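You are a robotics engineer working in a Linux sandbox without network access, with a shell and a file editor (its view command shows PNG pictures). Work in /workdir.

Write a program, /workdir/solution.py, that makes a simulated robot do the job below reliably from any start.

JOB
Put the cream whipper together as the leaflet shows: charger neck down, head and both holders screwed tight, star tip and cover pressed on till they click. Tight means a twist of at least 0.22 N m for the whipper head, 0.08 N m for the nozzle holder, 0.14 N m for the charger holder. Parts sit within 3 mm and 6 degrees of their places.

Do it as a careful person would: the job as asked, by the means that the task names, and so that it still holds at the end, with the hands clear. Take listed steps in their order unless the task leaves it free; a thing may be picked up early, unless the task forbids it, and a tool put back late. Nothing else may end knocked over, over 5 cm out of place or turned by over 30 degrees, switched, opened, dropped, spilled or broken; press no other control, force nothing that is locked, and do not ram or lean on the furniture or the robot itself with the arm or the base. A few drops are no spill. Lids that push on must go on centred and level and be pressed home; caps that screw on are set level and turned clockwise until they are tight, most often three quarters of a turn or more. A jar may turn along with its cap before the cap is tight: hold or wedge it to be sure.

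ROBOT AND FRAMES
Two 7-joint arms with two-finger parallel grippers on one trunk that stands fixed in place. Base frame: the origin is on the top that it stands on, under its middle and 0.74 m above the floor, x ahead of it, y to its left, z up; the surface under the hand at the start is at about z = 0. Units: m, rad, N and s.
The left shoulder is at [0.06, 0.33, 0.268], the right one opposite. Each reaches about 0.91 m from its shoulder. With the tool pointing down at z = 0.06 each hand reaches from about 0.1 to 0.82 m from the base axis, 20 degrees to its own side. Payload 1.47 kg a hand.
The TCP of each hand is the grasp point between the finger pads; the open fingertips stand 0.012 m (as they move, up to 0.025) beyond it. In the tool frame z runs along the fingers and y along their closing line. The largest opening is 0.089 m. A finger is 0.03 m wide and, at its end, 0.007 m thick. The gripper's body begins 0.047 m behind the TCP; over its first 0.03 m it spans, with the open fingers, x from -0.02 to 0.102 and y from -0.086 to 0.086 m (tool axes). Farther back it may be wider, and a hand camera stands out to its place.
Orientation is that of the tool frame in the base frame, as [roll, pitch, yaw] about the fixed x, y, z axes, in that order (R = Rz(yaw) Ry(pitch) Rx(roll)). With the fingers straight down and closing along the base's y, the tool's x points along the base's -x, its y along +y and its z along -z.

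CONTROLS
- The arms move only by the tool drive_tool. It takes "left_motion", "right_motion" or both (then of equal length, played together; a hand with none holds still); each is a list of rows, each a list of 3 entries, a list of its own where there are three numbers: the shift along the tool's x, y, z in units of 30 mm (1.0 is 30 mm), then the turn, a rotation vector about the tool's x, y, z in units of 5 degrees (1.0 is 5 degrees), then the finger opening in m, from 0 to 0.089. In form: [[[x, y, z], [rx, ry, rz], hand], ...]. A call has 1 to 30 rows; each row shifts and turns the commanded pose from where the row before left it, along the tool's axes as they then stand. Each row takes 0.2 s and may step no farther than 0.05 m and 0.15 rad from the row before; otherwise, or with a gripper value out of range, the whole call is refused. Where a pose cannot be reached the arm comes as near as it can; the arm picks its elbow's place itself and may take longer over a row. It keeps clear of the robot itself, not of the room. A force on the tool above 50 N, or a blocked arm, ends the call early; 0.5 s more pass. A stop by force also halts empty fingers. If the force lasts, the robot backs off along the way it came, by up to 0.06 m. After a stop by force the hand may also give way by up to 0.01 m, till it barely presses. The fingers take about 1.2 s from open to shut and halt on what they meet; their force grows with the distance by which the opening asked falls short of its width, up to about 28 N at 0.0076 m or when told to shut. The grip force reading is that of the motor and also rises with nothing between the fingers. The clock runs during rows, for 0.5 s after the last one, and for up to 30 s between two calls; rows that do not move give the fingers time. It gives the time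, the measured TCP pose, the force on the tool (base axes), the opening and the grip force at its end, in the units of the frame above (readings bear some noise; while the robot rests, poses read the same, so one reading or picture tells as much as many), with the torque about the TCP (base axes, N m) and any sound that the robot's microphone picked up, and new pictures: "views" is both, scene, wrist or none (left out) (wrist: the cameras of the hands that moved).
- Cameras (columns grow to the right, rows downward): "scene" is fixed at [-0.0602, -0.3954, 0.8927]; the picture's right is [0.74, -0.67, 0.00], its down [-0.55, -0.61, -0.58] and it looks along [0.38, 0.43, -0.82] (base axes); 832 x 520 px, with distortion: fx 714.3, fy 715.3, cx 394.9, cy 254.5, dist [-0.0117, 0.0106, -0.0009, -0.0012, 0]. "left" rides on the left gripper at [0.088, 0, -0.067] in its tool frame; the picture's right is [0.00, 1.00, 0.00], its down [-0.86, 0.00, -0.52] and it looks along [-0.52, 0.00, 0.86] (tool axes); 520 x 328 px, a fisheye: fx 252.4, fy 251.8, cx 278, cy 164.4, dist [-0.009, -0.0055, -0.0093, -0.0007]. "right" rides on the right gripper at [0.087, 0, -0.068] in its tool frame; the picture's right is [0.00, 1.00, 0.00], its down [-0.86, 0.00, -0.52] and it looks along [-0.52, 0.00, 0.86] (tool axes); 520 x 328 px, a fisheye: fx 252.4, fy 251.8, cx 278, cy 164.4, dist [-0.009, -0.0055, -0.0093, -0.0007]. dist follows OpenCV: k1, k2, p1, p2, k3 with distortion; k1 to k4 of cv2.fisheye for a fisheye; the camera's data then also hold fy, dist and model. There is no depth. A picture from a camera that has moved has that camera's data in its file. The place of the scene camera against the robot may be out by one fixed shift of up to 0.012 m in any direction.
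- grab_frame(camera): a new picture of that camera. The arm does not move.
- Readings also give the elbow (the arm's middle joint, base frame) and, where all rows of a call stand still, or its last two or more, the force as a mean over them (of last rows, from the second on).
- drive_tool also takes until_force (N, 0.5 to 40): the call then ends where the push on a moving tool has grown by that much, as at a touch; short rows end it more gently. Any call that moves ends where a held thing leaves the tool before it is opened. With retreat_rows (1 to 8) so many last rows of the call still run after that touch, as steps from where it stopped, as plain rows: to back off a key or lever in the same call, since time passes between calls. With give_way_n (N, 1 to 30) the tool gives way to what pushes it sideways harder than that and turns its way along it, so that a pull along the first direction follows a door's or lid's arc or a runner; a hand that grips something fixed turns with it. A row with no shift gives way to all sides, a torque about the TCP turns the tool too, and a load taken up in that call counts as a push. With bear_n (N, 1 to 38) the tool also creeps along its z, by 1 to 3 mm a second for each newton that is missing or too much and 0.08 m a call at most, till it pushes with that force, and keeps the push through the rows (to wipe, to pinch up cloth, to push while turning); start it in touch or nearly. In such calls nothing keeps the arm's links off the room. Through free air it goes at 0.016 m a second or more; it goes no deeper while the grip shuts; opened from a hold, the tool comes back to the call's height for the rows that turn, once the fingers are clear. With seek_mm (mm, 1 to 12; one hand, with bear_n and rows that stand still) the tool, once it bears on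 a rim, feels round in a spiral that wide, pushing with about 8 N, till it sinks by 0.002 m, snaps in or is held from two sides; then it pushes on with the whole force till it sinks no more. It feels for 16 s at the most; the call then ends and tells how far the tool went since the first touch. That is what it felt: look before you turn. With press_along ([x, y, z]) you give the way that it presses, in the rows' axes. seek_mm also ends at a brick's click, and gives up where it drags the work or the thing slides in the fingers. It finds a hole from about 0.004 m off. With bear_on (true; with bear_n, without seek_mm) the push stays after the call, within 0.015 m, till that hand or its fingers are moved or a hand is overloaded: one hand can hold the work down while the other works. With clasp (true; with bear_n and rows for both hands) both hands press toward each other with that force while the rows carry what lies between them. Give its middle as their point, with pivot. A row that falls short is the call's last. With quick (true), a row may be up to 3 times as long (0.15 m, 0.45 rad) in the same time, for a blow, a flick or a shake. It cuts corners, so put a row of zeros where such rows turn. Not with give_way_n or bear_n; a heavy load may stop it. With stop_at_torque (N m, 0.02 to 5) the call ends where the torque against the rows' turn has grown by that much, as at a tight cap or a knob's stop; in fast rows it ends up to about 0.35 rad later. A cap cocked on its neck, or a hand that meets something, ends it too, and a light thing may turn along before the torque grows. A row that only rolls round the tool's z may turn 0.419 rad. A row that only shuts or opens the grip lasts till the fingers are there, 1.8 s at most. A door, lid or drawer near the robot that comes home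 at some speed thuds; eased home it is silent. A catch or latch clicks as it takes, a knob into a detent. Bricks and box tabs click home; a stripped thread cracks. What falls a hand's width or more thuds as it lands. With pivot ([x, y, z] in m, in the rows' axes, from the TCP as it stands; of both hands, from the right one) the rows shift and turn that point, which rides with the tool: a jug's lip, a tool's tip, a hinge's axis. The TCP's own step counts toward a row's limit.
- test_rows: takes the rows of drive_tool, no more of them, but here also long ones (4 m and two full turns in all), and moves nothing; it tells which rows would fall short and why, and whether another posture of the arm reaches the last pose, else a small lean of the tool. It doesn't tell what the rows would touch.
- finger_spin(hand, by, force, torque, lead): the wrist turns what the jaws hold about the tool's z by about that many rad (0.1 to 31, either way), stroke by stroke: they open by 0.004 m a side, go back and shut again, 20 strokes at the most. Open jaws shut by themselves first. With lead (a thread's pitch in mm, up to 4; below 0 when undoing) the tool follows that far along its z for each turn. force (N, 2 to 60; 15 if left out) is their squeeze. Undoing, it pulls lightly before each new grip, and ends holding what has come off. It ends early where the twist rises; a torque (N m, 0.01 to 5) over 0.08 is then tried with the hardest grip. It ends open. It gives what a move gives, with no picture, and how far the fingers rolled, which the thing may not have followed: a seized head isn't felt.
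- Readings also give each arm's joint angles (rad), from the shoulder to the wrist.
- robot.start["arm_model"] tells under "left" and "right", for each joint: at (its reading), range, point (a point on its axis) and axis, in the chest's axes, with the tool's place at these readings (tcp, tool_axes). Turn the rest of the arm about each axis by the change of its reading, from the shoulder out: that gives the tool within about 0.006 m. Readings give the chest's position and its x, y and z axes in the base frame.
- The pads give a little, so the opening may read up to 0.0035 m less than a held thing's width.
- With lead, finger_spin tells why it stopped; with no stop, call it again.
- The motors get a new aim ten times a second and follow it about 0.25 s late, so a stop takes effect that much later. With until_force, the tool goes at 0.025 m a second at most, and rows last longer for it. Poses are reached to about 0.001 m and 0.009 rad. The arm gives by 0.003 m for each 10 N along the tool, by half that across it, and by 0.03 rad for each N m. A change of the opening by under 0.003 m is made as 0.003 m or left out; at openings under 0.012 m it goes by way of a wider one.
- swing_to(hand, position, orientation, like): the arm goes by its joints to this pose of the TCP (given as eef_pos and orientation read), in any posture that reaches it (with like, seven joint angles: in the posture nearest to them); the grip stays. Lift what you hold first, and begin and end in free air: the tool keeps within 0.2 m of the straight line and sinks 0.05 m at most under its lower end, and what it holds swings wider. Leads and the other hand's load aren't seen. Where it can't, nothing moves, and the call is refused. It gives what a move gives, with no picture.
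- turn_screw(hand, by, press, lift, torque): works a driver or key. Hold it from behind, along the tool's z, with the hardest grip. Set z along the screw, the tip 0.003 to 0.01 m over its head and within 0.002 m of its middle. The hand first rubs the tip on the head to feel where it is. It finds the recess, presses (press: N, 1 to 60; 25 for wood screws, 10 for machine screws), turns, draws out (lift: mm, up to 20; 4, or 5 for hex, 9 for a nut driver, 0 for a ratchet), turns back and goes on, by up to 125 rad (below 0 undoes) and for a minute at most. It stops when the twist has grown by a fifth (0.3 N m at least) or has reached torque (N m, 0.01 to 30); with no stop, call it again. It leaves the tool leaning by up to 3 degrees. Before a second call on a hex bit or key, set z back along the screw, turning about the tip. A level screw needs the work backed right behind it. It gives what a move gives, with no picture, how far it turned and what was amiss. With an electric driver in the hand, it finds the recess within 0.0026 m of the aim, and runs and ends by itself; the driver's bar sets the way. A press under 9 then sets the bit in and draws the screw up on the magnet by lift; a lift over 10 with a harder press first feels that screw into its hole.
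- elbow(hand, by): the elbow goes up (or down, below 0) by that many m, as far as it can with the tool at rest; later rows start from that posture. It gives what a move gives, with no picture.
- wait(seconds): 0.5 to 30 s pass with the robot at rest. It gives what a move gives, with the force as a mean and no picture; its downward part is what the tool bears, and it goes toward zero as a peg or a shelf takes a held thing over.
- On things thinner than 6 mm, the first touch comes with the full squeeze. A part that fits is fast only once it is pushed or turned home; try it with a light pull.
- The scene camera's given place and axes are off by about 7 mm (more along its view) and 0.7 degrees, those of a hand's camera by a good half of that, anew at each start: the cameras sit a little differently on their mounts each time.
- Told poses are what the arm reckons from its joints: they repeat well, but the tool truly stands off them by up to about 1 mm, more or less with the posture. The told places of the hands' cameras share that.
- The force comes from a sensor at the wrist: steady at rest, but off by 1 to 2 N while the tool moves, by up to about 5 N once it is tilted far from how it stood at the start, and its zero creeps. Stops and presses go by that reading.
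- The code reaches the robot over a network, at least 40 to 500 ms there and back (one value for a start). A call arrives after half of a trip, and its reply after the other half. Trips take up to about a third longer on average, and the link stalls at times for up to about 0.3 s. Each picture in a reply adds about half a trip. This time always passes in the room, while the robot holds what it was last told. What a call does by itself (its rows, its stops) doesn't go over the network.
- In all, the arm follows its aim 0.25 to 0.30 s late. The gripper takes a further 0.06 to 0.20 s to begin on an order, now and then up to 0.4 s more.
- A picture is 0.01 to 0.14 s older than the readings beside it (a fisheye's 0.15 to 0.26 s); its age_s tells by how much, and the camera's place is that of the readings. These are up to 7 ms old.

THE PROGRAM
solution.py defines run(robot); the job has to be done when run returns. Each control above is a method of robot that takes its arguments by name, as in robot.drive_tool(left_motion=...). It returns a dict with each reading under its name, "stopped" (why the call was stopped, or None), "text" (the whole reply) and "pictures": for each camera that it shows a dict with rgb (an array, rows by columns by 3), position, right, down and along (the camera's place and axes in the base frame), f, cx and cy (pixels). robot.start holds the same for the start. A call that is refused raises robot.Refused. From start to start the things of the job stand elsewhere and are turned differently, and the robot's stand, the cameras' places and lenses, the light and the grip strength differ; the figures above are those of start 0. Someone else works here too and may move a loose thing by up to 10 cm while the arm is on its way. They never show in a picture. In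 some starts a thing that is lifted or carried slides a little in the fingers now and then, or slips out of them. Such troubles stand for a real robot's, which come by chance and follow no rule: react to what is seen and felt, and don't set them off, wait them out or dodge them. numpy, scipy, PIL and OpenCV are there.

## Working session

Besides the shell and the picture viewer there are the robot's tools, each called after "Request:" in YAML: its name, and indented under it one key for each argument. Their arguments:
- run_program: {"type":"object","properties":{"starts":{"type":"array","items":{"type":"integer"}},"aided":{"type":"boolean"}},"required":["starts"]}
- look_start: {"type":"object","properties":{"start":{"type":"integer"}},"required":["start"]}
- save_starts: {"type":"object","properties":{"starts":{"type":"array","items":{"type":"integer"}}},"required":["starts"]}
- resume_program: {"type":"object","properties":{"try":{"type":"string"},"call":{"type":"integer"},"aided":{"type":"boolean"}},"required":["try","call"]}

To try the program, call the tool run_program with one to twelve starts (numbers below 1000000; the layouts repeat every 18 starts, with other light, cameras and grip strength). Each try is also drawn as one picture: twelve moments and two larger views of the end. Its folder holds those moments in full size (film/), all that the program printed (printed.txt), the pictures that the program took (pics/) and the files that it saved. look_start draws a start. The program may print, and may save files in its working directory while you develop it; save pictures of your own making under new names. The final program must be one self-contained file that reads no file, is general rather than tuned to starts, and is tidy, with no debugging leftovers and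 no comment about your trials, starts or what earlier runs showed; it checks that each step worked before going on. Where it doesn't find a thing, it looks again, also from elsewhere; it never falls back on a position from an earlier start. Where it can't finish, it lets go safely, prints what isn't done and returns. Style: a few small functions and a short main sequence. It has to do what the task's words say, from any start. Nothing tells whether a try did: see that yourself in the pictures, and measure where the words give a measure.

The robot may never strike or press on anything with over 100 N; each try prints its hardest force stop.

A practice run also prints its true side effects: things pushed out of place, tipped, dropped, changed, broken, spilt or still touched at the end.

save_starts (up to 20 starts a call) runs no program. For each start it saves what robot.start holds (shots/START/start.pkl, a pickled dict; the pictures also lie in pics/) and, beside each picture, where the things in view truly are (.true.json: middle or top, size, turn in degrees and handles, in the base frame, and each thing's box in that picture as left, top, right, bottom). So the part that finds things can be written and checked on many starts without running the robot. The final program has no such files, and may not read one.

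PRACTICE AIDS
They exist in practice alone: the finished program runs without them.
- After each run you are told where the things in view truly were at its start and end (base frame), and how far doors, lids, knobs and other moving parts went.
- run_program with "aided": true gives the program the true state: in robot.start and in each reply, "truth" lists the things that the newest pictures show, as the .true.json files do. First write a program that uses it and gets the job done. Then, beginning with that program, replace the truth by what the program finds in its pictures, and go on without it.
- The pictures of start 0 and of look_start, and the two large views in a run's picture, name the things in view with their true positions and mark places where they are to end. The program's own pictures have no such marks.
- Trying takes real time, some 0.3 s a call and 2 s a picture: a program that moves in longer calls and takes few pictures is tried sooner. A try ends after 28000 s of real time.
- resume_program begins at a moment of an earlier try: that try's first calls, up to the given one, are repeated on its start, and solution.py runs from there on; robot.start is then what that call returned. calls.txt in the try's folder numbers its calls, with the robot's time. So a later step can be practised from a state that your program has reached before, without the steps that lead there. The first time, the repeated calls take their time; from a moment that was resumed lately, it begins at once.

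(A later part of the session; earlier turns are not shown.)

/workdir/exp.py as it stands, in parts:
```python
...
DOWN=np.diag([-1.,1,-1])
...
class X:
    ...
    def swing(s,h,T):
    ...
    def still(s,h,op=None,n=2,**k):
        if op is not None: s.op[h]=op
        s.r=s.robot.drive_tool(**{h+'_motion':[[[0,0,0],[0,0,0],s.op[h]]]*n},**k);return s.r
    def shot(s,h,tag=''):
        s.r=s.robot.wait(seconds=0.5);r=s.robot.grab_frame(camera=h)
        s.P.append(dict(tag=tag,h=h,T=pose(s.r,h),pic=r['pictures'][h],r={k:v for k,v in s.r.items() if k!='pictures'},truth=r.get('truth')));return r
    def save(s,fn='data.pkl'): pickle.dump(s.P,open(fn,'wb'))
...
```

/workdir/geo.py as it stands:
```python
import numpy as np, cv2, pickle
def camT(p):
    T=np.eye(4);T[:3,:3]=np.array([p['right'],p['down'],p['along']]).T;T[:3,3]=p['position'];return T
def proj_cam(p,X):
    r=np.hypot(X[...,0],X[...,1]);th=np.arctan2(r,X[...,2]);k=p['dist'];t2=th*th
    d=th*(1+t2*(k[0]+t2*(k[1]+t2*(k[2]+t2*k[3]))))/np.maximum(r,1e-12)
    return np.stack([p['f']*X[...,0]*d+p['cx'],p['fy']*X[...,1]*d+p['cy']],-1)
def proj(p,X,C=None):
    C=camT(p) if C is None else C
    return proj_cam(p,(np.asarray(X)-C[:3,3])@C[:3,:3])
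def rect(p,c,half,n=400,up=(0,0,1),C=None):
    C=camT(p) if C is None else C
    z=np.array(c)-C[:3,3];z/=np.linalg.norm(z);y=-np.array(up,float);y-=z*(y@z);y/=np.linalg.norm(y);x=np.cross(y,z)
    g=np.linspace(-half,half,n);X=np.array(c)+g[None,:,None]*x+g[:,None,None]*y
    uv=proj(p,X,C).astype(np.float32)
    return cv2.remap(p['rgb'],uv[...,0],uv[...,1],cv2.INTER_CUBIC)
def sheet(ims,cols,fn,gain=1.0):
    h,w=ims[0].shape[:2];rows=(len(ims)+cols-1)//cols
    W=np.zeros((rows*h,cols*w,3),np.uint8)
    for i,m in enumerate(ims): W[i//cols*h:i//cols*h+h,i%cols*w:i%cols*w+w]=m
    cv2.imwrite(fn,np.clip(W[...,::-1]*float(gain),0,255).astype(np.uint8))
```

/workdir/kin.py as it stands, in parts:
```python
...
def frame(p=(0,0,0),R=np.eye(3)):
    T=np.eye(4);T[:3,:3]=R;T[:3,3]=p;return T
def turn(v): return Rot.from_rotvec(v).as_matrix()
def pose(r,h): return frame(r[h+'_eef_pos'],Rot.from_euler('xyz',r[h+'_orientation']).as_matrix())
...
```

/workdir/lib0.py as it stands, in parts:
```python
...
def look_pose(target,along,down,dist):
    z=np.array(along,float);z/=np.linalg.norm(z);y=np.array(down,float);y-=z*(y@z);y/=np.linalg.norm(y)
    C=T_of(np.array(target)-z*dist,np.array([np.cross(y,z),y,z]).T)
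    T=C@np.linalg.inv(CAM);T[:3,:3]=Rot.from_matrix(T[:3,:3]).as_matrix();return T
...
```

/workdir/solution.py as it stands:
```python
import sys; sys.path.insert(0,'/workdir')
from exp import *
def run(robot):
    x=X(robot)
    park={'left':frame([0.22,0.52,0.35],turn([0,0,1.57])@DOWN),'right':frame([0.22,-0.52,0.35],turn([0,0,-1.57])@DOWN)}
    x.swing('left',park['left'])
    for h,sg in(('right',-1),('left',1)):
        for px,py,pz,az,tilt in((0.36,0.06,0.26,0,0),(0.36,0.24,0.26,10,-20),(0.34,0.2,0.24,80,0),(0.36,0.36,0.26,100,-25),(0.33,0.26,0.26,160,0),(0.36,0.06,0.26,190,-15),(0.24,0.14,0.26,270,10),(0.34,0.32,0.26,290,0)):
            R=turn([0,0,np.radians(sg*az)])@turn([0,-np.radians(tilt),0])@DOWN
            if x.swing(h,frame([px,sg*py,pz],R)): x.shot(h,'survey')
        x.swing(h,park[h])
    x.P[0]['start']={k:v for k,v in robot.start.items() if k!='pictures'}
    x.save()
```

```bash
cd /workdir; sed -i "s/^    x=X(robot)/    sys.stdout=open('log.txt','w');x=X(robot)/" solution.py; sed -i "s/^    x.save()/    x.save();sys.stdout.flush()/" solution.py; cp solution.py survey_exp.py
```

```text
(no output)
```

Request:
run_program:
  starts: [9,10,11,12,13,14,15,16,17]
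  aided: true

```text
start 9: the program ran to its end; ended at 62 s after 51 calls; force stops 0; side effects: none; picture: runs/007_start9/film.png
truly, at the start (base frame, m): whipper bottle middle [0.21, 0.058, 0.059], turned -86.0 degrees; grip sleeve middle [0.115, 0.195, 0.028], turned -114.0 degrees; measuring tube middle [0.281, 0.435, 0.019], turned -1.0 degrees; gasket middle [0.32, 0.33, 0.022], turned 90.0 degrees; valve piston middle [0.207, -0.226, 0.028], turned 20.0 degrees; cream charger middle [0.372, -0.038, 0.042], turned 76.0 degrees; whipper head middle [0.359, 0.221, 0.038], turned -70.0 degrees; nozzle holder middle [0.464, -0.162, 0.011], turned -165.0 degrees; charger holder middle [0.155, -0.124, 0.024], turned -154.0 degrees; star tip middle [0.203, -0.109, 0.017], turned -18.0 degrees; tip cover middle [0.128, -0.187, 0.019], turned -32.0 degrees; leaflet middle [0.53, 0.086, 0.133], turned -90.0 degrees; drying board middle [0.265, 0.28, 0.012], turned -90.0 degrees; drying board middle [0.258, -0.126, 0.019], turned -87.0 degrees
truly, at the end (base frame, m): whipper bottle middle [0.21, 0.058, 0.059], turned -86.0 degrees; grip sleeve middle [0.115, 0.195, 0.028], turned -114.0 degrees; measuring tube middle [0.281, 0.435, 0.019], turned -1.0 degrees; gasket middle [0.32, 0.33, 0.022], turned 90.0 degrees; valve piston middle [0.207, -0.226, 0.028], turned 20.0 degrees; cream charger middle [0.372, -0.038, 0.042], turned 76.0 degrees; whipper head middle [0.359, 0.221, 0.038], turned -70.0 degrees; nozzle holder middle [0.464, -0.162, 0.011], turned -165.0 degrees; charger holder middle [0.155, -0.124, 0.024], turned -154.0 degrees; star tip middle [0.203, -0.109, 0.017], turned -18.0 degrees; tip cover middle [0.128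, -0.187, 0.019], turned -32.0 degrees; drying board middle [0.265, 0.28, 0.012], turned -90.0 degrees

start 10: the program ran to its end; ended at 66 s after 51 calls; force stops 0; side effects: none; picture: runs/007_start10/film.png
truly, at the start (base frame, m): whipper bottle middle [0.323, -0.015, 0.059], turned -78.0 degrees; grip sleeve middle [0.226, 0.088, 0.028], turned -59.0 degrees; measuring tube middle [0.357, 0.328, 0.019], turned 167.0 degrees; gasket middle [0.42, 0.23, 0.022], turned 90.0 degrees; valve piston middle [0.351, -0.194, 0.028], turned -98.0 degrees; cream charger middle [0.407, -0.204, 0.042], turned 134.0 degrees; whipper head middle [0.25, 0.22, 0.038], turned -108.0 degrees; nozzle holder middle [0.492, -0.176, 0.021], turned 171.0 degrees; charger holder middle [0.38, -0.31, 0.024], turned -30.0 degrees; star tip middle [0.404, -0.247, 0.017], turned -78.0 degrees; tip cover middle [0.534, -0.287, 0.01], turned 57.0 degrees; drying board middle [0.365, 0.18, 0.012], turned -90.0 degrees; drying board middle [0.364, -0.215, 0.019], turned -86.0 degrees; leaflet middle [0.627, -0.027, 0.133], turned -89.0 degrees
truly, at the end (base frame, m): whipper bottle middle [0.323, -0.015, 0.059], turned -78.0 degrees; grip sleeve middle [0.226, 0.088, 0.028], turned -59.0 degrees; measuring tube middle [0.357, 0.328, 0.019], turned 167.0 degrees; gasket middle [0.42, 0.23, 0.022], turned 90.0 degrees; valve piston middle [0.351, -0.194, 0.028], turned -98.0 degrees; cream charger middle [0.407, -0.204, 0.042], turned 134.0 degrees; whipper head middle [0.25, 0.22, 0.038], turned -108.0 degrees; nozzle holder middle [0.492, -0.176, 0.021], turned 171.0 degrees; charger holder middle [0.38, -0.31, 0.024], turned -30.0 degrees; star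 tip middle [0.404, -0.247, 0.017], turned -78.0 degrees; tip cover middle [0.534, -0.287, 0.01], turned 57.0 degrees

start 11: the program ran to its end; ended at 80 s after 51 calls; force stops 0; side effects: none; picture: runs/007_start11/film.png
truly, at the start (base frame, m): whipper bottle middle [0.329, -0.098, 0.059], turned -96.0 degrees; grip sleeve middle [0.336, 0.048, 0.032], turned -63.0 degrees; measuring tube middle [0.326, 0.151, 0.034], turned 85.0 degrees; gasket middle [0.42, 0.18, 0.022], turned 90.0 degrees; valve piston middle [0.342, -0.241, 0.028], turned -11.0 degrees; cream charger middle [0.442, -0.142, 0.009], turned 178.0 degrees; whipper head middle [0.514, 0.223, 0.033], turned -134.0 degrees; nozzle holder middle [0.465, -0.337, 0.02], turned 144.0 degrees; charger holder middle [0.356, -0.28, 0.024], turned 3.0 degrees; star tip middle [0.307, -0.256, 0.017], turned 83.0 degrees; tip cover middle [0.341, -0.331, 0.019], turned -174.0 degrees; drying board middle [0.365, 0.13, 0.012], turned -90.0 degrees; drying board middle [0.339, -0.27, 0.019], turned -93.0 degrees; leaflet middle [0.62, -0.087, 0.133], turned -89.0 degrees
truly, at the end (base frame, m): whipper bottle middle [0.329, -0.098, 0.059], turned -96.0 degrees; grip sleeve middle [0.336, 0.048, 0.032], turned -63.0 degrees; measuring tube middle [0.326, 0.151, 0.034], turned 85.0 degrees; gasket middle [0.42, 0.18, 0.022], turned 90.0 degrees; valve piston middle [0.342, -0.241, 0.028], turned -11.0 degrees; cream charger middle [0.442, -0.142, 0.009], turned 178.0 degrees; whipper head middle [0.514, 0.223, 0.033], turned -134.0 degrees; nozzle holder middle [0.465, -0.337, 0.02], turned 144.0 degrees; charger holder middle [0.356, -0.28, 0.024], turned 3.0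 degrees; star tip middle [0.307, -0.256, 0.017], turned 83.0 degrees; tip cover middle [0.341, -0.331, 0.019], turned -174.0 degrees; drying board middle [0.339, -0.27, 0.019], turned -93.0 degrees

start 12: the program ran to its end; ended at 69 s after 51 calls; force stops 0; side effects: none; picture: runs/007_start12/film.png
truly, at the start (base frame, m): whipper bottle middle [0.271, -0.025, 0.059], turned -99.0 degrees; grip sleeve middle [0.295, 0.172, 0.032], turned -80.0 degrees; measuring tube middle [0.497, 0.256, 0.019], turned 90.0 degrees; gasket middle [0.368, 0.246, 0.022], turned 91.0 degrees; valve piston middle [0.428, -0.257, 0.028], turned 2.0 degrees; cream charger middle [0.181, -0.153, 0.042], turned 134.0 degrees; whipper head middle [0.404, 0.084, 0.035], turned 79.0 degrees; nozzle holder middle [0.174, -0.263, 0.021], turned 166.0 degrees; charger holder middle [0.404, -0.156, 0.024], turned 108.0 degrees; star tip middle [0.368, -0.291, 0.008], turned -86.0 degrees; tip cover middle [0.276, -0.318, 0.01], turned -107.0 degrees; leaflet middle [0.568, -0.011, 0.133], turned -89.0 degrees; drying board middle [0.298, -0.188, 0.019], turned -84.0 degrees; drying board middle [0.314, 0.195, 0.012], turned -89.0 degrees
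truly, at the end (base frame, m): whipper bottle middle [0.271, -0.025, 0.059], turned -99.0 degrees; grip sleeve middle [0.295, 0.172, 0.032], turned -80.0 degrees; measuring tube middle [0.497, 0.256, 0.019], turned 90.0 degrees; gasket middle [0.368, 0.246, 0.022], turned 91.0 degrees; valve piston middle [0.428, -0.257, 0.028], turned 2.0 degrees; cream charger middle [0.181, -0.153, 0.042], turned 134.0 degrees; whipper head middle [0.404, 0.084, 0.035], turned 79.0 degrees; nozzle holder middle [0.174, -0.263, 0.021], turned 166.0 degrees; charger holder middle [0.404, -0.156, 0.024], turned 108.0 degrees; star tip middle [0.368, -0.291, 0.008], turned -86.0 degrees; tip cover middle [0.276, -0.318, 0.01], turned -107.0 degrees

start 13: the program ran to its end; ended at 68 s after 51 calls; force stops 0; side effects: none; picture: runs/007_start13/film.png
truly, at the start (base frame, m): whipper bottle middle [0.268, -0.051, 0.059], turned -93.0 degrees; grip sleeve middle [0.379, 0.149, 0.032], turned -99.0 degrees; measuring tube middle [0.172, 0.259, 0.034], turned -125.0 degrees; gasket middle [0.349, 0.239, 0.022], turned 87.0 degrees; valve piston middle [0.35, -0.297, 0.028], turned 75.0 degrees; cream charger middle [0.388, -0.229, 0.042], turned -50.0 degrees; whipper head middle [0.439, 0.279, 0.035], turned -177.0 degrees; nozzle holder middle [0.395, -0.294, 0.021], turned 112.0 degrees; charger holder middle [0.232, -0.254, 0.024], turned 169.0 degrees; star tip middle [0.157, -0.253, 0.008], turned -162.0 degrees; tip cover middle [0.263, -0.177, 0.019], turned -2.0 degrees; leaflet middle [0.578, -0.029, 0.133], turned -90.0 degrees; drying board middle [0.313, -0.215, 0.019], turned -84.0 degrees; drying board middle [0.292, 0.191, 0.012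], turned -93.0 degrees
truly, at the end (base frame, m): whipper bottle middle [0.268, -0.051, 0.059], turned -93.0 degrees; grip sleeve middle [0.379, 0.149, 0.032], turned -99.0 degrees; measuring tube middle [0.172, 0.259, 0.034], turned -125.0 degrees; gasket middle [0.349, 0.239, 0.022], turned 87.0 degrees; valve piston middle [0.35, -0.297, 0.028], turned 75.0 degrees; cream charger middle [0.388, -0.229, 0.042], turned -50.0 degrees; whipper head middle [0.439, 0.279, 0.035], turned -177.0 degrees; nozzle holder middle [0.395, -0.294, 0.021], turned 112.0 degrees; charger holder middle [0.232, -0.254, 0.024], turned 169.0 degrees; star tip middle [0.157, -0.253, 0.008], turned -162.0 degrees; tip cover middle [0.263, -0.177, 0.019], turned -2.0 degrees

start 14: the program ran to its end; ended at 71 s after 51 calls; force stops 0; side effects: none; picture: runs/007_start14/film.png
truly, at the start (base frame, m): whipper bottle middle [0.332, -0.131, 0.059], turned -103.0 degrees; grip sleeve middle [0.249, 0.029, 0.032], turned -155.0 degrees; measuring tube middle [0.268, 0.17, 0.034], turned -143.0 degrees; gasket middle [0.418, 0.136, 0.022], turned 89.0 degrees; valve piston middle [0.44, -0.235, 0.028], turned 125.0 degrees; cream charger middle [0.389, -0.208, 0.033], turned 3.0 degrees; whipper head middle [0.463, 0.055, 0.038], turned 4.0 degrees; nozzle holder middle [0.27, -0.304, 0.021], turned -117.0 degrees; charger holder middle [0.466, -0.308, 0.024], turned 28.0 degrees; star tip middle [0.543, -0.348, 0.008], turned 178.0 degrees; tip cover middle [0.506, -0.197, 0.015], turned 64.0 degrees; drying board middle [0.363, 0.087, 0.012], turned -91.0 degrees; leaflet middle [0.632, -0.108, 0.133], turned -90.0 degrees; drying board middle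 [0.365, -0.32, 0.019], turned -90.0 degrees
truly, at the end (base frame, m): whipper bottle middle [0.332, -0.131, 0.059], turned -103.0 degrees; grip sleeve middle [0.249, 0.029, 0.032], turned -155.0 degrees; measuring tube middle [0.268, 0.17, 0.034], turned -143.0 degrees; gasket middle [0.418, 0.136, 0.022], turned 89.0 degrees; valve piston middle [0.44, -0.235, 0.028], turned 125.0 degrees; cream charger middle [0.389, -0.208, 0.033], turned 3.0 degrees; whipper head middle [0.463, 0.055, 0.038], turned 4.0 degrees; nozzle holder middle [0.27, -0.304, 0.021], turned -117.0 degrees; charger holder middle [0.466, -0.308, 0.024], turned 28.0 degrees; star tip middle [0.543, -0.348, 0.008], turned 178.0 degrees; tip cover middle [0.506, -0.197, 0.015], turned 64.0 degrees; drying board middle [0.365, -0.32, 0.019], turned -90.0 degrees

start 15: the program ran to its end; ended at 73 s after 51 calls; force stops 0; side effects: none; picture: runs/007_start15/film.png
truly, at the start (base frame, m): whipper bottle middle [0.206, 0.007, 0.059], turned -60.0 degrees; grip sleeve middle [0.118, 0.206, 0.029], turned -83.0 degrees; measuring tube middle [0.285, 0.364, 0.019], turned 156.0 degrees; gasket middle [0.32, 0.28, 0.022], turned 90.0 degrees; valve piston middle [0.267, -0.251, 0.028], turned -109.0 degrees; cream charger middle [0.306, -0.086, 0.042], turned 116.0 degrees; whipper head middle [0.376, 0.195, 0.038], turned 161.0 degrees; nozzle holder middle [0.339, -0.2, 0.02], turned 5.0 degrees; charger holder middle [0.133, -0.091, 0.024], turned -3.0 degrees; star tip middle [0.157, -0.245, 0.017], turned 168.0 degrees; tip cover middle [0.372, -0.163, 0.019], turned -25.0 degrees; leaflet middle [0.53, 0.03, 0.133], turned -90.0 degrees; drying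 board middle [0.265, 0.23, 0.012], turned -90.0 degrees; drying board middle [0.265, -0.17, 0.019], turned -90.0 degrees
truly, at the end (base frame, m): whipper bottle middle [0.206, 0.007, 0.059], turned -60.0 degrees; grip sleeve middle [0.118, 0.206, 0.029], turned -83.0 degrees; measuring tube middle [0.285, 0.364, 0.019], turned 156.0 degrees; gasket middle [0.32, 0.28, 0.022], turned 90.0 degrees; valve piston middle [0.267, -0.251, 0.028], turned -109.0 degrees; cream charger middle [0.306, -0.086, 0.042], turned 116.0 degrees; whipper head middle [0.376, 0.195, 0.038], turned 161.0 degrees; nozzle holder middle [0.339, -0.2, 0.02], turned 5.0 degrees; charger holder middle [0.133, -0.091, 0.024], turned -3.0 degrees; star tip middle [0.157, -0.245, 0.017], turned 168.0 degrees; tip cover middle [0.372, -0.163, 0.019], turned -25.0 degrees

start 16: the program ran to its end; ended at 84 s after 51 calls; force stops 0; side effects: none; picture: runs/007_start16/film.png
truly, at the start (base frame, m): whipper bottle middle [0.226, -0.05, 0.059], turned -88.0 degrees; grip sleeve middle [0.16, 0.119, 0.032], turned 140.0 degrees; measuring tube middle [0.157, 0.268, 0.034], turned -74.0 degrees; gasket middle [0.328, 0.205, 0.022], turned 84.0 degrees; valve piston middle [0.372, -0.182, 0.028], turned -98.0 degrees; cream charger middle [0.4, -0.314, 0.042], turned -39.0 degrees; whipper head middle [0.374, 0.084, 0.038], turned -20.0 degrees; nozzle holder middle [0.244, -0.196, 0.021], turned -14.0 degrees; charger holder middle [0.281, -0.082, 0.015], turned 98.0 degrees; star tip middle [0.321, -0.265, 0.017], turned 81.0 degrees; tip cover middle [0.403, -0.214, 0.019], turned -71.0 degrees; leaflet middle [0.53, -0.02, 0.133], turned -90.0 degrees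; drying board middle [0.271, -0.225, 0.019], turned -86.0 degrees; drying board middle [0.268, 0.161, 0.012], turned -96.0 degrees
truly, at the end (base frame, m): whipper bottle middle [0.226, -0.05, 0.059], turned -88.0 degrees; grip sleeve middle [0.16, 0.119, 0.032], turned 140.0 degrees; measuring tube middle [0.157, 0.268, 0.034], turned -74.0 degrees; gasket middle [0.328, 0.205, 0.022], turned 84.0 degrees; valve piston middle [0.372, -0.182, 0.028], turned -98.0 degrees; cream charger middle [0.4, -0.314, 0.042], turned -39.0 degrees; whipper head middle [0.374, 0.084, 0.038], turned -20.0 degrees; nozzle holder middle [0.244, -0.196, 0.021], turned -14.0 degrees; charger holder middle [0.281, -0.082, 0.015], turned 98.0 degrees; star tip middle [0.321, -0.265, 0.017], turned 81.0 degrees; tip cover middle [0.403, -0.214, 0.019], turned -71.0 degrees

start 17: the program ran to its end; ended at 85 s after 51 calls; force stops 0; side effects: none; picture: runs/007_start17/film.png
truly, at the start (base frame, m): whipper bottle middle [0.326, 0.061, 0.059], turned -82.0 degrees; grip sleeve middle [0.346, 0.184, 0.032], turned -94.0 degrees; measuring tube middle [0.247, 0.265, 0.034], turned -149.0 degrees; gasket middle [0.425, 0.29, 0.022], turned 93.0 degrees; valve piston middle [0.439, -0.16, 0.028], turned -25.0 degrees; cream charger middle [0.222, -0.259, 0.033], turned 120.0 degrees; whipper head middle [0.454, 0.133, 0.036], turned -8.0 degrees; nozzle holder middle [0.41, -0.03, 0.011], turned 112.0 degrees; charger holder middle [0.43, -0.281, 0.022], turned -145.0 degrees; star tip middle [0.311, -0.282, 0.013], turned 9.0 degrees; tip cover middle [0.378, -0.252, 0.019], turned 64.0 degrees; drying board middle [0.372, 0.237, 0.012],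 turned -87.0 degrees; leaflet middle [0.63, 0.03, 0.133], turned -90.0 degrees; drying board middle [0.365, -0.17, 0.019], turned -90.0 degrees
truly, at the end (base frame, m): whipper bottle middle [0.326, 0.061, 0.059], turned -82.0 degrees; grip sleeve middle [0.346, 0.184, 0.032], turned -94.0 degrees; measuring tube middle [0.247, 0.265, 0.034], turned -149.0 degrees; gasket middle [0.425, 0.29, 0.022], turned 93.0 degrees; valve piston middle [0.439, -0.16, 0.028], turned -25.0 degrees; cream charger middle [0.222, -0.259, 0.033], turned 120.0 degrees; whipper head middle [0.454, 0.133, 0.036], turned -8.0 degrees; nozzle holder middle [0.41, -0.03, 0.011], turned 112.0 degrees; charger holder middle [0.43, -0.281, 0.022], turned -145.0 degrees; star tip middle [0.311, -0.282, 0.013], turned 9.0 degrees; tip cover middle [0.378, -0.252, 0.019], turned 64.0 degrees
```

```bash
cd /workdir; cat > solution.py <<'E'
import sys; sys.path.insert(0,'/workdir')
from exp import *
def run(robot):
    sys.stdout=open('log.txt','w');x=X(robot)
    def both(tag):
        x.shot('right',tag);x.P[-1]['TL']=pose(x.r,'left')
    x.swing('right',frame([0.3,-0.35,0.32],turn([0,0,1.57])@DOWN))
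    x.swing('left',frame([0.33,0.08,0.27],turn([0,0,1.57])@DOWN))
    x.swing('right',look_pose([0.33,0.08,0.32],[0,1,0.0],[0,0,1],0.27))
    for op in (0.089,0.045,0.02,0.0):
        x.still('left',op,8);both('face%.3f'%op);x.shot('left','own%.3f'%op)
    x.swing('left',frame([0.33,0.08,0.27],DOWN))
    both('side0')
    x.still('left',0.089,8);both('side89')
    x.save();sys.stdout.flush()
E
```

```text
(no output)
```

Request:
run_program:
  starts: [0]
  aided: true

```text
start 0: the program ran to its end; ended at 49 s after 29 calls; force stops 0; side effects: none; picture: runs/008_start0/film.png
truly, at the start (base frame, m): whipper bottle middle [0.305, -0.066, 0.059], turned -94.0 degrees; grip sleeve middle [0.246, 0.06, 0.032], turned 81.0 degrees; measuring tube middle [0.369, 0.275, 0.019], turned 159.0 degrees; gasket middle [0.42, 0.18, 0.022], turned 90.0 degrees; valve piston middle [0.225, -0.195, 0.028], turned 81.0 degrees; cream charger middle [0.449, -0.16, 0.033], turned -91.0 degrees; whipper head middle [0.411, 0.027, 0.038], turned -158.0 degrees; nozzle holder middle [0.484, -0.302, 0.021], turned 72.0 degrees; charger holder middle [0.24, -0.263, 0.024], turned -20.0 degrees; star tip middle [0.519, -0.245, 0.008], turned 34.0 degrees; tip cover middle [0.396, -0.278, 0.019], turned 141.0 degrees; drying board middle [0.365, 0.13, 0.012], turned -90.0 degrees; drying board middle [0.358, -0.274, 0.019], turned -89.0 degrees; leaflet middle [0.63, -0.07, 0.133], turned -90.0 degrees
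truly, at the end (base frame, m): whipper bottle middle [0.305, -0.066, 0.059], turned -94.0 degrees; grip sleeve middle [0.246, 0.06, 0.032], turned 81.0 degrees; measuring tube middle [0.369, 0.275, 0.019], turned 159.0 degrees; gasket middle [0.42, 0.18, 0.022], turned 90.0 degrees; valve piston middle [0.225, -0.195, 0.028], turned 81.0 degrees; cream charger middle [0.449, -0.16, 0.033], turned -91.0 degrees; whipper head middle [0.411, 0.027, 0.038], turned -158.0 degrees; charger holder middle [0.24, -0.263, 0.024], turned -20.0 degrees; drying board middle [0.365, 0.13, 0.012], turned -90.0 degrees; leaflet middle [0.63, -0.07, 0.133], turned -90.0 degrees; drying board middle [0.358, -0.274, 0.019], turned -89.0 degrees
```

```bash
cd /workdir; cat runs/008_start0/log.txt | cut -c1-200; python3 - <<'E'
from geo import *
P=pickle.load(open('runs/008_start0/data.pkl','rb'))
ims=[]
for q in P:
    if 'TL' not in q: continue
    T=q['TL'];face=q['tag'].startswith('face')
    u=np.linspace(-0.12,0.12,600);w=np.linspace(-0.2,0.04,600)
    X=np.zeros((600,600,3));X[...,1 if face else 0]=u[None];X[...,2]=w[:,None]
    X[...,0 if face else 1]=(0.015 if face else -0.012)
    uv=proj(q['pic'],X@T[:3,:3].T+T[:3,3]).astype(np.float32)
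    m=cv2.remap(q['pic']['rgb'],uv[...,0],uv[...,1],cv2.INTER_CUBIC);m=(255*(m/255.)**0.6).astype(np.uint8)
    for k in range(0,600,50):
        m[k,::3]=(255,0,0) if k==500 else (0,120,255);m[::3,k]=(255,0,0) if k==300 else (0,120,255)
    ims.append(m);print(q['tag'],q['r']['left_opening'],q['r']['left_gripper_force'])
sheet(ims,3,'v/a.png')
E
```

```text
right [ 0.3  -0.35  0.32] dt 5.6 err [ 0.1  0.3 -0.3] [-0.   -0.09 -0.08] None [ 0.27 -0.86 -0.22  2.44 -0.17  1.55  1.7 ] [-0.04  0.    0.03  0.    0.02 -0.01 -0.02]
left [0.33 0.08 0.27] dt 2.9 err [-0.4  0.3  0.1] [0.17 0.09 0.03] None [ 0.67 -0.37  0.07  2.29  0.03  1.22 -0.85] [-0.02  0.    0.02 -0.    0.    0.   -0.  ]
right [ 0.33  -0.087  0.361] dt 2.3 err [-0.2  0.5 -0.5] [ 0.02 -0.11  0.16] None [ 0.69 -0.78 -0.35  2.61  0.85  0.99  1.58] [-0.05  0.02  0.04 -0.    0.03  0.03 -0.03]
left [0.33 0.08 0.27] dt 3.5 err [-0.5  0.  -0.2] [ 0.09 -0.   -0.09] None [ 0.67 -0.37  0.06  2.29  0.02  1.22 -2.42] [ 0.02 -0.   -0.01  0.   -0.01  0.    0.  ]
face0.089 0.0889 0.1
face0.045 0.0448 0.1
face0.020 0.0199 0.0
face0.000 0.0 22.7
side0 0.0 22.3
side89 0.0889 0.1
```

View /workdir/v/a.png

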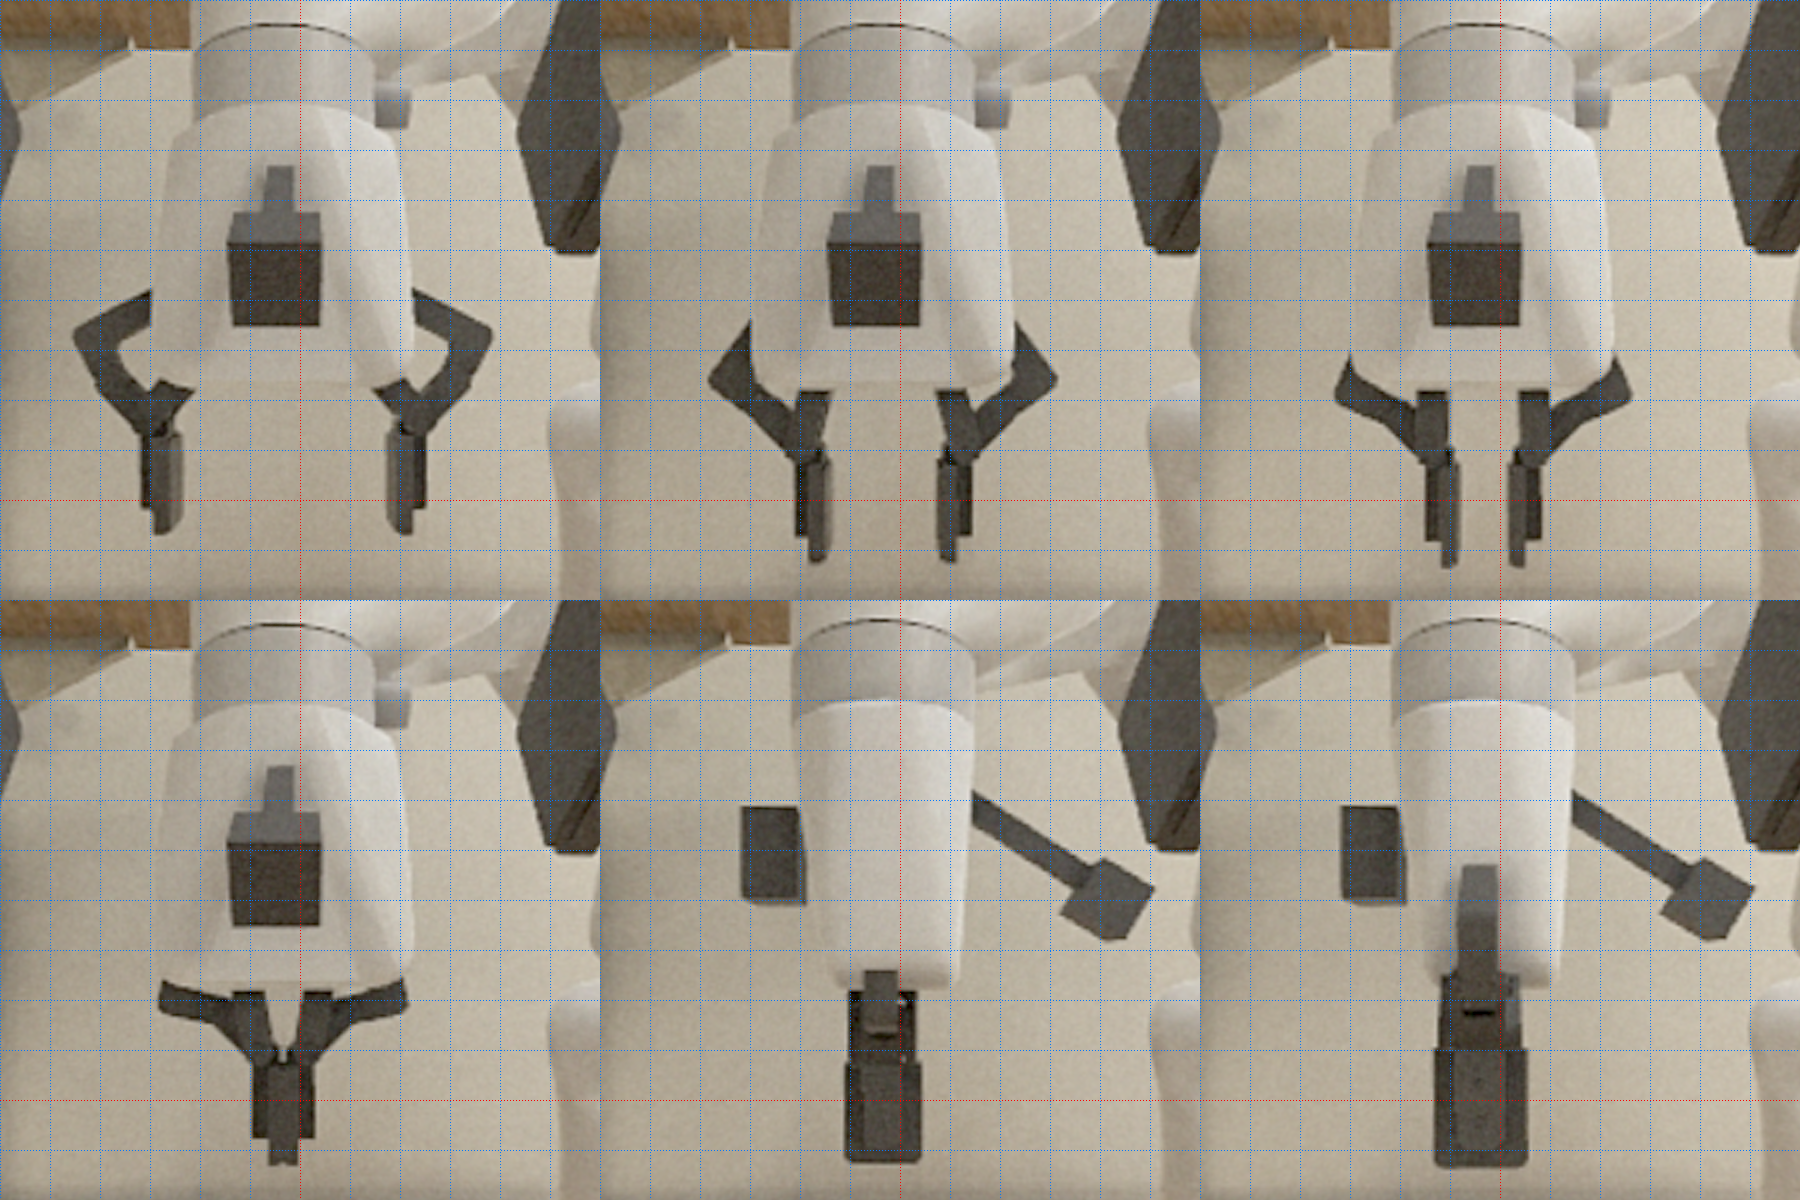

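```bash
cd /workdir; cat > data.py <<'E'
import pickle,json,glob,numpy as np
def survey(s): return pickle.load(open(glob.glob(f'/workdir/runs/00[67]_start{s}/data.pkl')[0],'rb'))
def truth(s):
    d={}
    for t in json.load(open(f'/workdir/shots/{s}/pics/000_scene.true.json'))['things']:
        n=t['name']
        if n=='drying board': n='left board' if t['size'][2]<0.03 else 'right board'
        d[n]=t
    return d
E
python3 - <<'E'
from geo import *
from data import *
np.set_printoptions(precision=2,suppress=True,linewidth=200)
def col(P,X,rad=1):
    out=[]
    for q in P:
        u,v=np.round(proj(q['pic'],np.array(X))).astype(int)
        if 60<u<480 and 5<v<195: out.append(q['pic']['rgb'][v-rad:v+rad+1,u-rad:u+rad+1].reshape(-1,3).mean(0))
    return np.median(out,0) if out else np.full(3,np.nan)
ims=[]
for s in range(18):
    P=survey(s);t=truth(s)
    for h in('left','right'):
        Q=[q for q in P if q['h']==h]
        med=np.array([np.median(q['pic']['rgb'][20:190,80:460].reshape(-1,3),0) for q in Q])
        b=col(Q,t[h+' board']['centre'][:2]+[0.009],4);tb=col(Q,[t['whipper bottle']['centre'][0]-0.08,t['whipper bottle']['centre'][1],0],4)
        lf=col(Q,[t['leaflet']['centre'][0]-0.085,t['leaflet']['centre'][1]-0.03,0.02],2)
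        f=lambda c:np.array([np.log(c[0]/c[1]),np.log(c[2]/c[1]),c[1]])
        print(s,h[0],'board',f(b),'table',f(tb),'leaf',f(lf),'n',len(Q),Q[0]['pic']['f'],Q[0]['pic']['cx'],Q[0]['pic']['cy'])
    ims.append(np.hstack([P[0]['pic']['rgb'],P[8]['pic']['rgb']])[::1,::1])
sheet([cv2.resize(m,None,fx=0.55,fy=0.55,interpolation=cv2.INTER_AREA) for m in ims],3,'v/a.png')
E
```

```text
0 l board [  0.15  -0.32 136.91] table [ 0.33 -0.43 93.88] leaf [  0.08  -0.14 153.44] n 8 252.4 278.0 164.4
0 r board [  0.13  -0.3  144.1 ] table [ 0.31 -0.43 94.63] leaf [  0.06  -0.14 164.42] n 8 252.4 278.0 164.4
1 l board [ 0.12 -0.27 93.62] table [ 0.27 -0.37 92.98] leaf [  0.04  -0.1  130.76] n 8 252.4 278.0 164.4
1 r board [  0.09  -0.27 129.94] table [ 0.27 -0.42 84.33] leaf [  0.02  -0.09 139.64] n 8 252.4 278.0 164.4
2 l board [  0.1   -0.24 108.56] table [ 0.24 -0.33 88.23] leaf [  0.01  -0.05 141.8 ] n 8 252.4 278.0 164.4
2 r board [ 0.12 -0.24 86.29] table [ 0.26 -0.37 74.41] leaf [  0.02  -0.06 120.04] n 8 252.4 278.0 164.4
3 l board [  0.12  -0.31 143.58] table [  0.27  -0.41 104.33] leaf [  0.04  -0.1  166.4 ] n 8 252.4 278.0 164.4
3 r board [ 0.14 -0.33 94.19] table [ 0.29 -0.44 85.81] leaf [  0.04  -0.15 135.6 ] n 8 252.4 278.0 164.4
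4 l board [  0.13  -0.25 132.6 ] table [ 0.26 -0.3  95.31] leaf [  0.04  -0.06 155.18] n 8 252.4 278.0 164.4
4 r board [  0.17  -0.32 125.41] table [ 0.33 -0.45 80.86] leaf [  0.07  -0.11 149.38] n 8 252.4 278.0 164.4
5 l board [  0.11  -0.29 100.7 ] table [ 0.25 -0.41 77.14] leaf [  0.02  -0.09 140.68] n 8 252.4 278.0 164.4
5 r board [  0.11  -0.29 113.31] table [ 0.25 -0.36 81.58] leaf [  0.04  -0.11 128.14] n 8 252.4 278.0 164.4
6 l board [  0.12  -0.26 125.01] table [ 0.27 -0.37 98.81] leaf [  0.04  -0.06 144.16] n 8 252.4 278.0 164.4
6 r board [  0.11  -0.27 134.68] table [ 0.28 -0.42 91.06] leaf [  0.04  -0.09 146.68] n 8 252.4 278.0 164.4
7 l board [ 0.22 -0.36 83.63] table [ 0.35 -0.41 98.48] leaf [  0.11  -0.1  151.74] n 8 252.4 278.0 164.4
7 r board [  0.07  -0.23 106.31] table [ 0.24 -0.39 83.74] leaf [  0.    -0.04 139.34] n 8 252.4 278.0 164.4
8 l board [  0.08  -0.24 124.99] table [ 0.22 -0.32 85.  ] leaf [ -0.01  -0.04 152.76] n 8 252.4 278.0 164.4
8 r board [  0.1   -0.26 129.47] table [ 0.17 -0.23 54.54] leaf [  0.03  -0.07 147.8 ] n 8 252.4 278.0 164.4
9 l board [  0.11  -0.27 124.46] table [ 0.25 -0.35 77.48] leaf [  0.05  -0.12 120.32] n 8 252.4 278.0 164.4
9 r board [  0.1   -0.27 128.73] table [ 0.25 -0.36 81.41] leaf [  0.04  -0.09 134.72] n 8 252.4 278.0 164.4
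10 l board [  0.12  -0.28 119.52] table [ 0.27 -0.38 88.25] leaf [  0.03  -0.07 156.  ] n 8 252.4 278.0 164.4
10 r board [  0.13  -0.27 122.89] table [ 0.29 -0.4  90.12] leaf [  0.05  -0.1  153.88] n 8 252.4 278.0 164.4
11 l board [  0.13  -0.29 130.33] table [ 0.29 -0.41 97.7 ] leaf [  0.07  -0.1  165.52] n 8 252.4 278.0 164.4
11 r board [ 0.1  -0.22 81.38] table [ 0.25 -0.35 97.35] leaf [  0.04  -0.1  144.  ] n 8 252.4 278.0 164.4
12 l board [ 0.64 -0.28 33.83] table [ 0.23 -0.32 87.9 ] leaf [  0.02  -0.08 138.36] n 8 252.4 278.0 164.4
12 r board [  0.15  -0.28 115.87] table [ 0.32 -0.42 76.16] leaf [  0.08  -0.1  116.9 ] n 8 252.4 278.0 164.4
13 l board [  0.06  -0.17 165.28] table [  0.2   -0.26 114.88] leaf [ -0.01  -0.02 185.6 ] n 8 252.4 278.0 164.4
13 r board [  0.08  -0.19 162.07] table [  0.24  -0.29 104.52] leaf [  0.03  -0.04 164.9 ] n 8 252.4 278.0 164.4
14 l board [  0.11  -0.31 125.8 ] table [ 0.27 -0.43 82.91] leaf [  0.04  -0.11 149.72] n 8 252.4 278.0 164.4
14 r board [  0.1   -0.31 119.72] table [ 0.25 -0.45 72.57] leaf [  0.03  -0.12 130.72] n 8 252.4 278.0 164.4
15 l board [  0.15  -0.32 114.09] table [ 0.28 -0.38 86.19] leaf [  0.07  -0.12 151.96] n 8 252.4 278.0 164.4
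15 r board [  0.16  -0.29 132.51] table [ 0.27 -0.32 97.43] leaf [  0.08  -0.11 159.3 ] n 8 252.4 278.0 164.4
16 l board [  0.1   -0.21 157.59] table [  0.21  -0.25 119.52] leaf [  0.03  -0.06 173.16] n 8 252.4 278.0 164.4
16 r board [  0.1   -0.27 151.79] table [  0.28  -0.4  102.47] leaf [  0.05  -0.11 166.14] n 8 252.4 278.0 164.4
17 l board [  0.09  -0.25 114.32] table [ 0.23 -0.33 85.52] leaf [  0.01  -0.08 148.54] n 8 252.4 278.0 164.4
17 r board [  0.09  -0.27 131.33] table [ 0.27 -0.43 86.94] leaf [  0.03  -0.11 158.14] n 8 252.4 278.0 164.4
```

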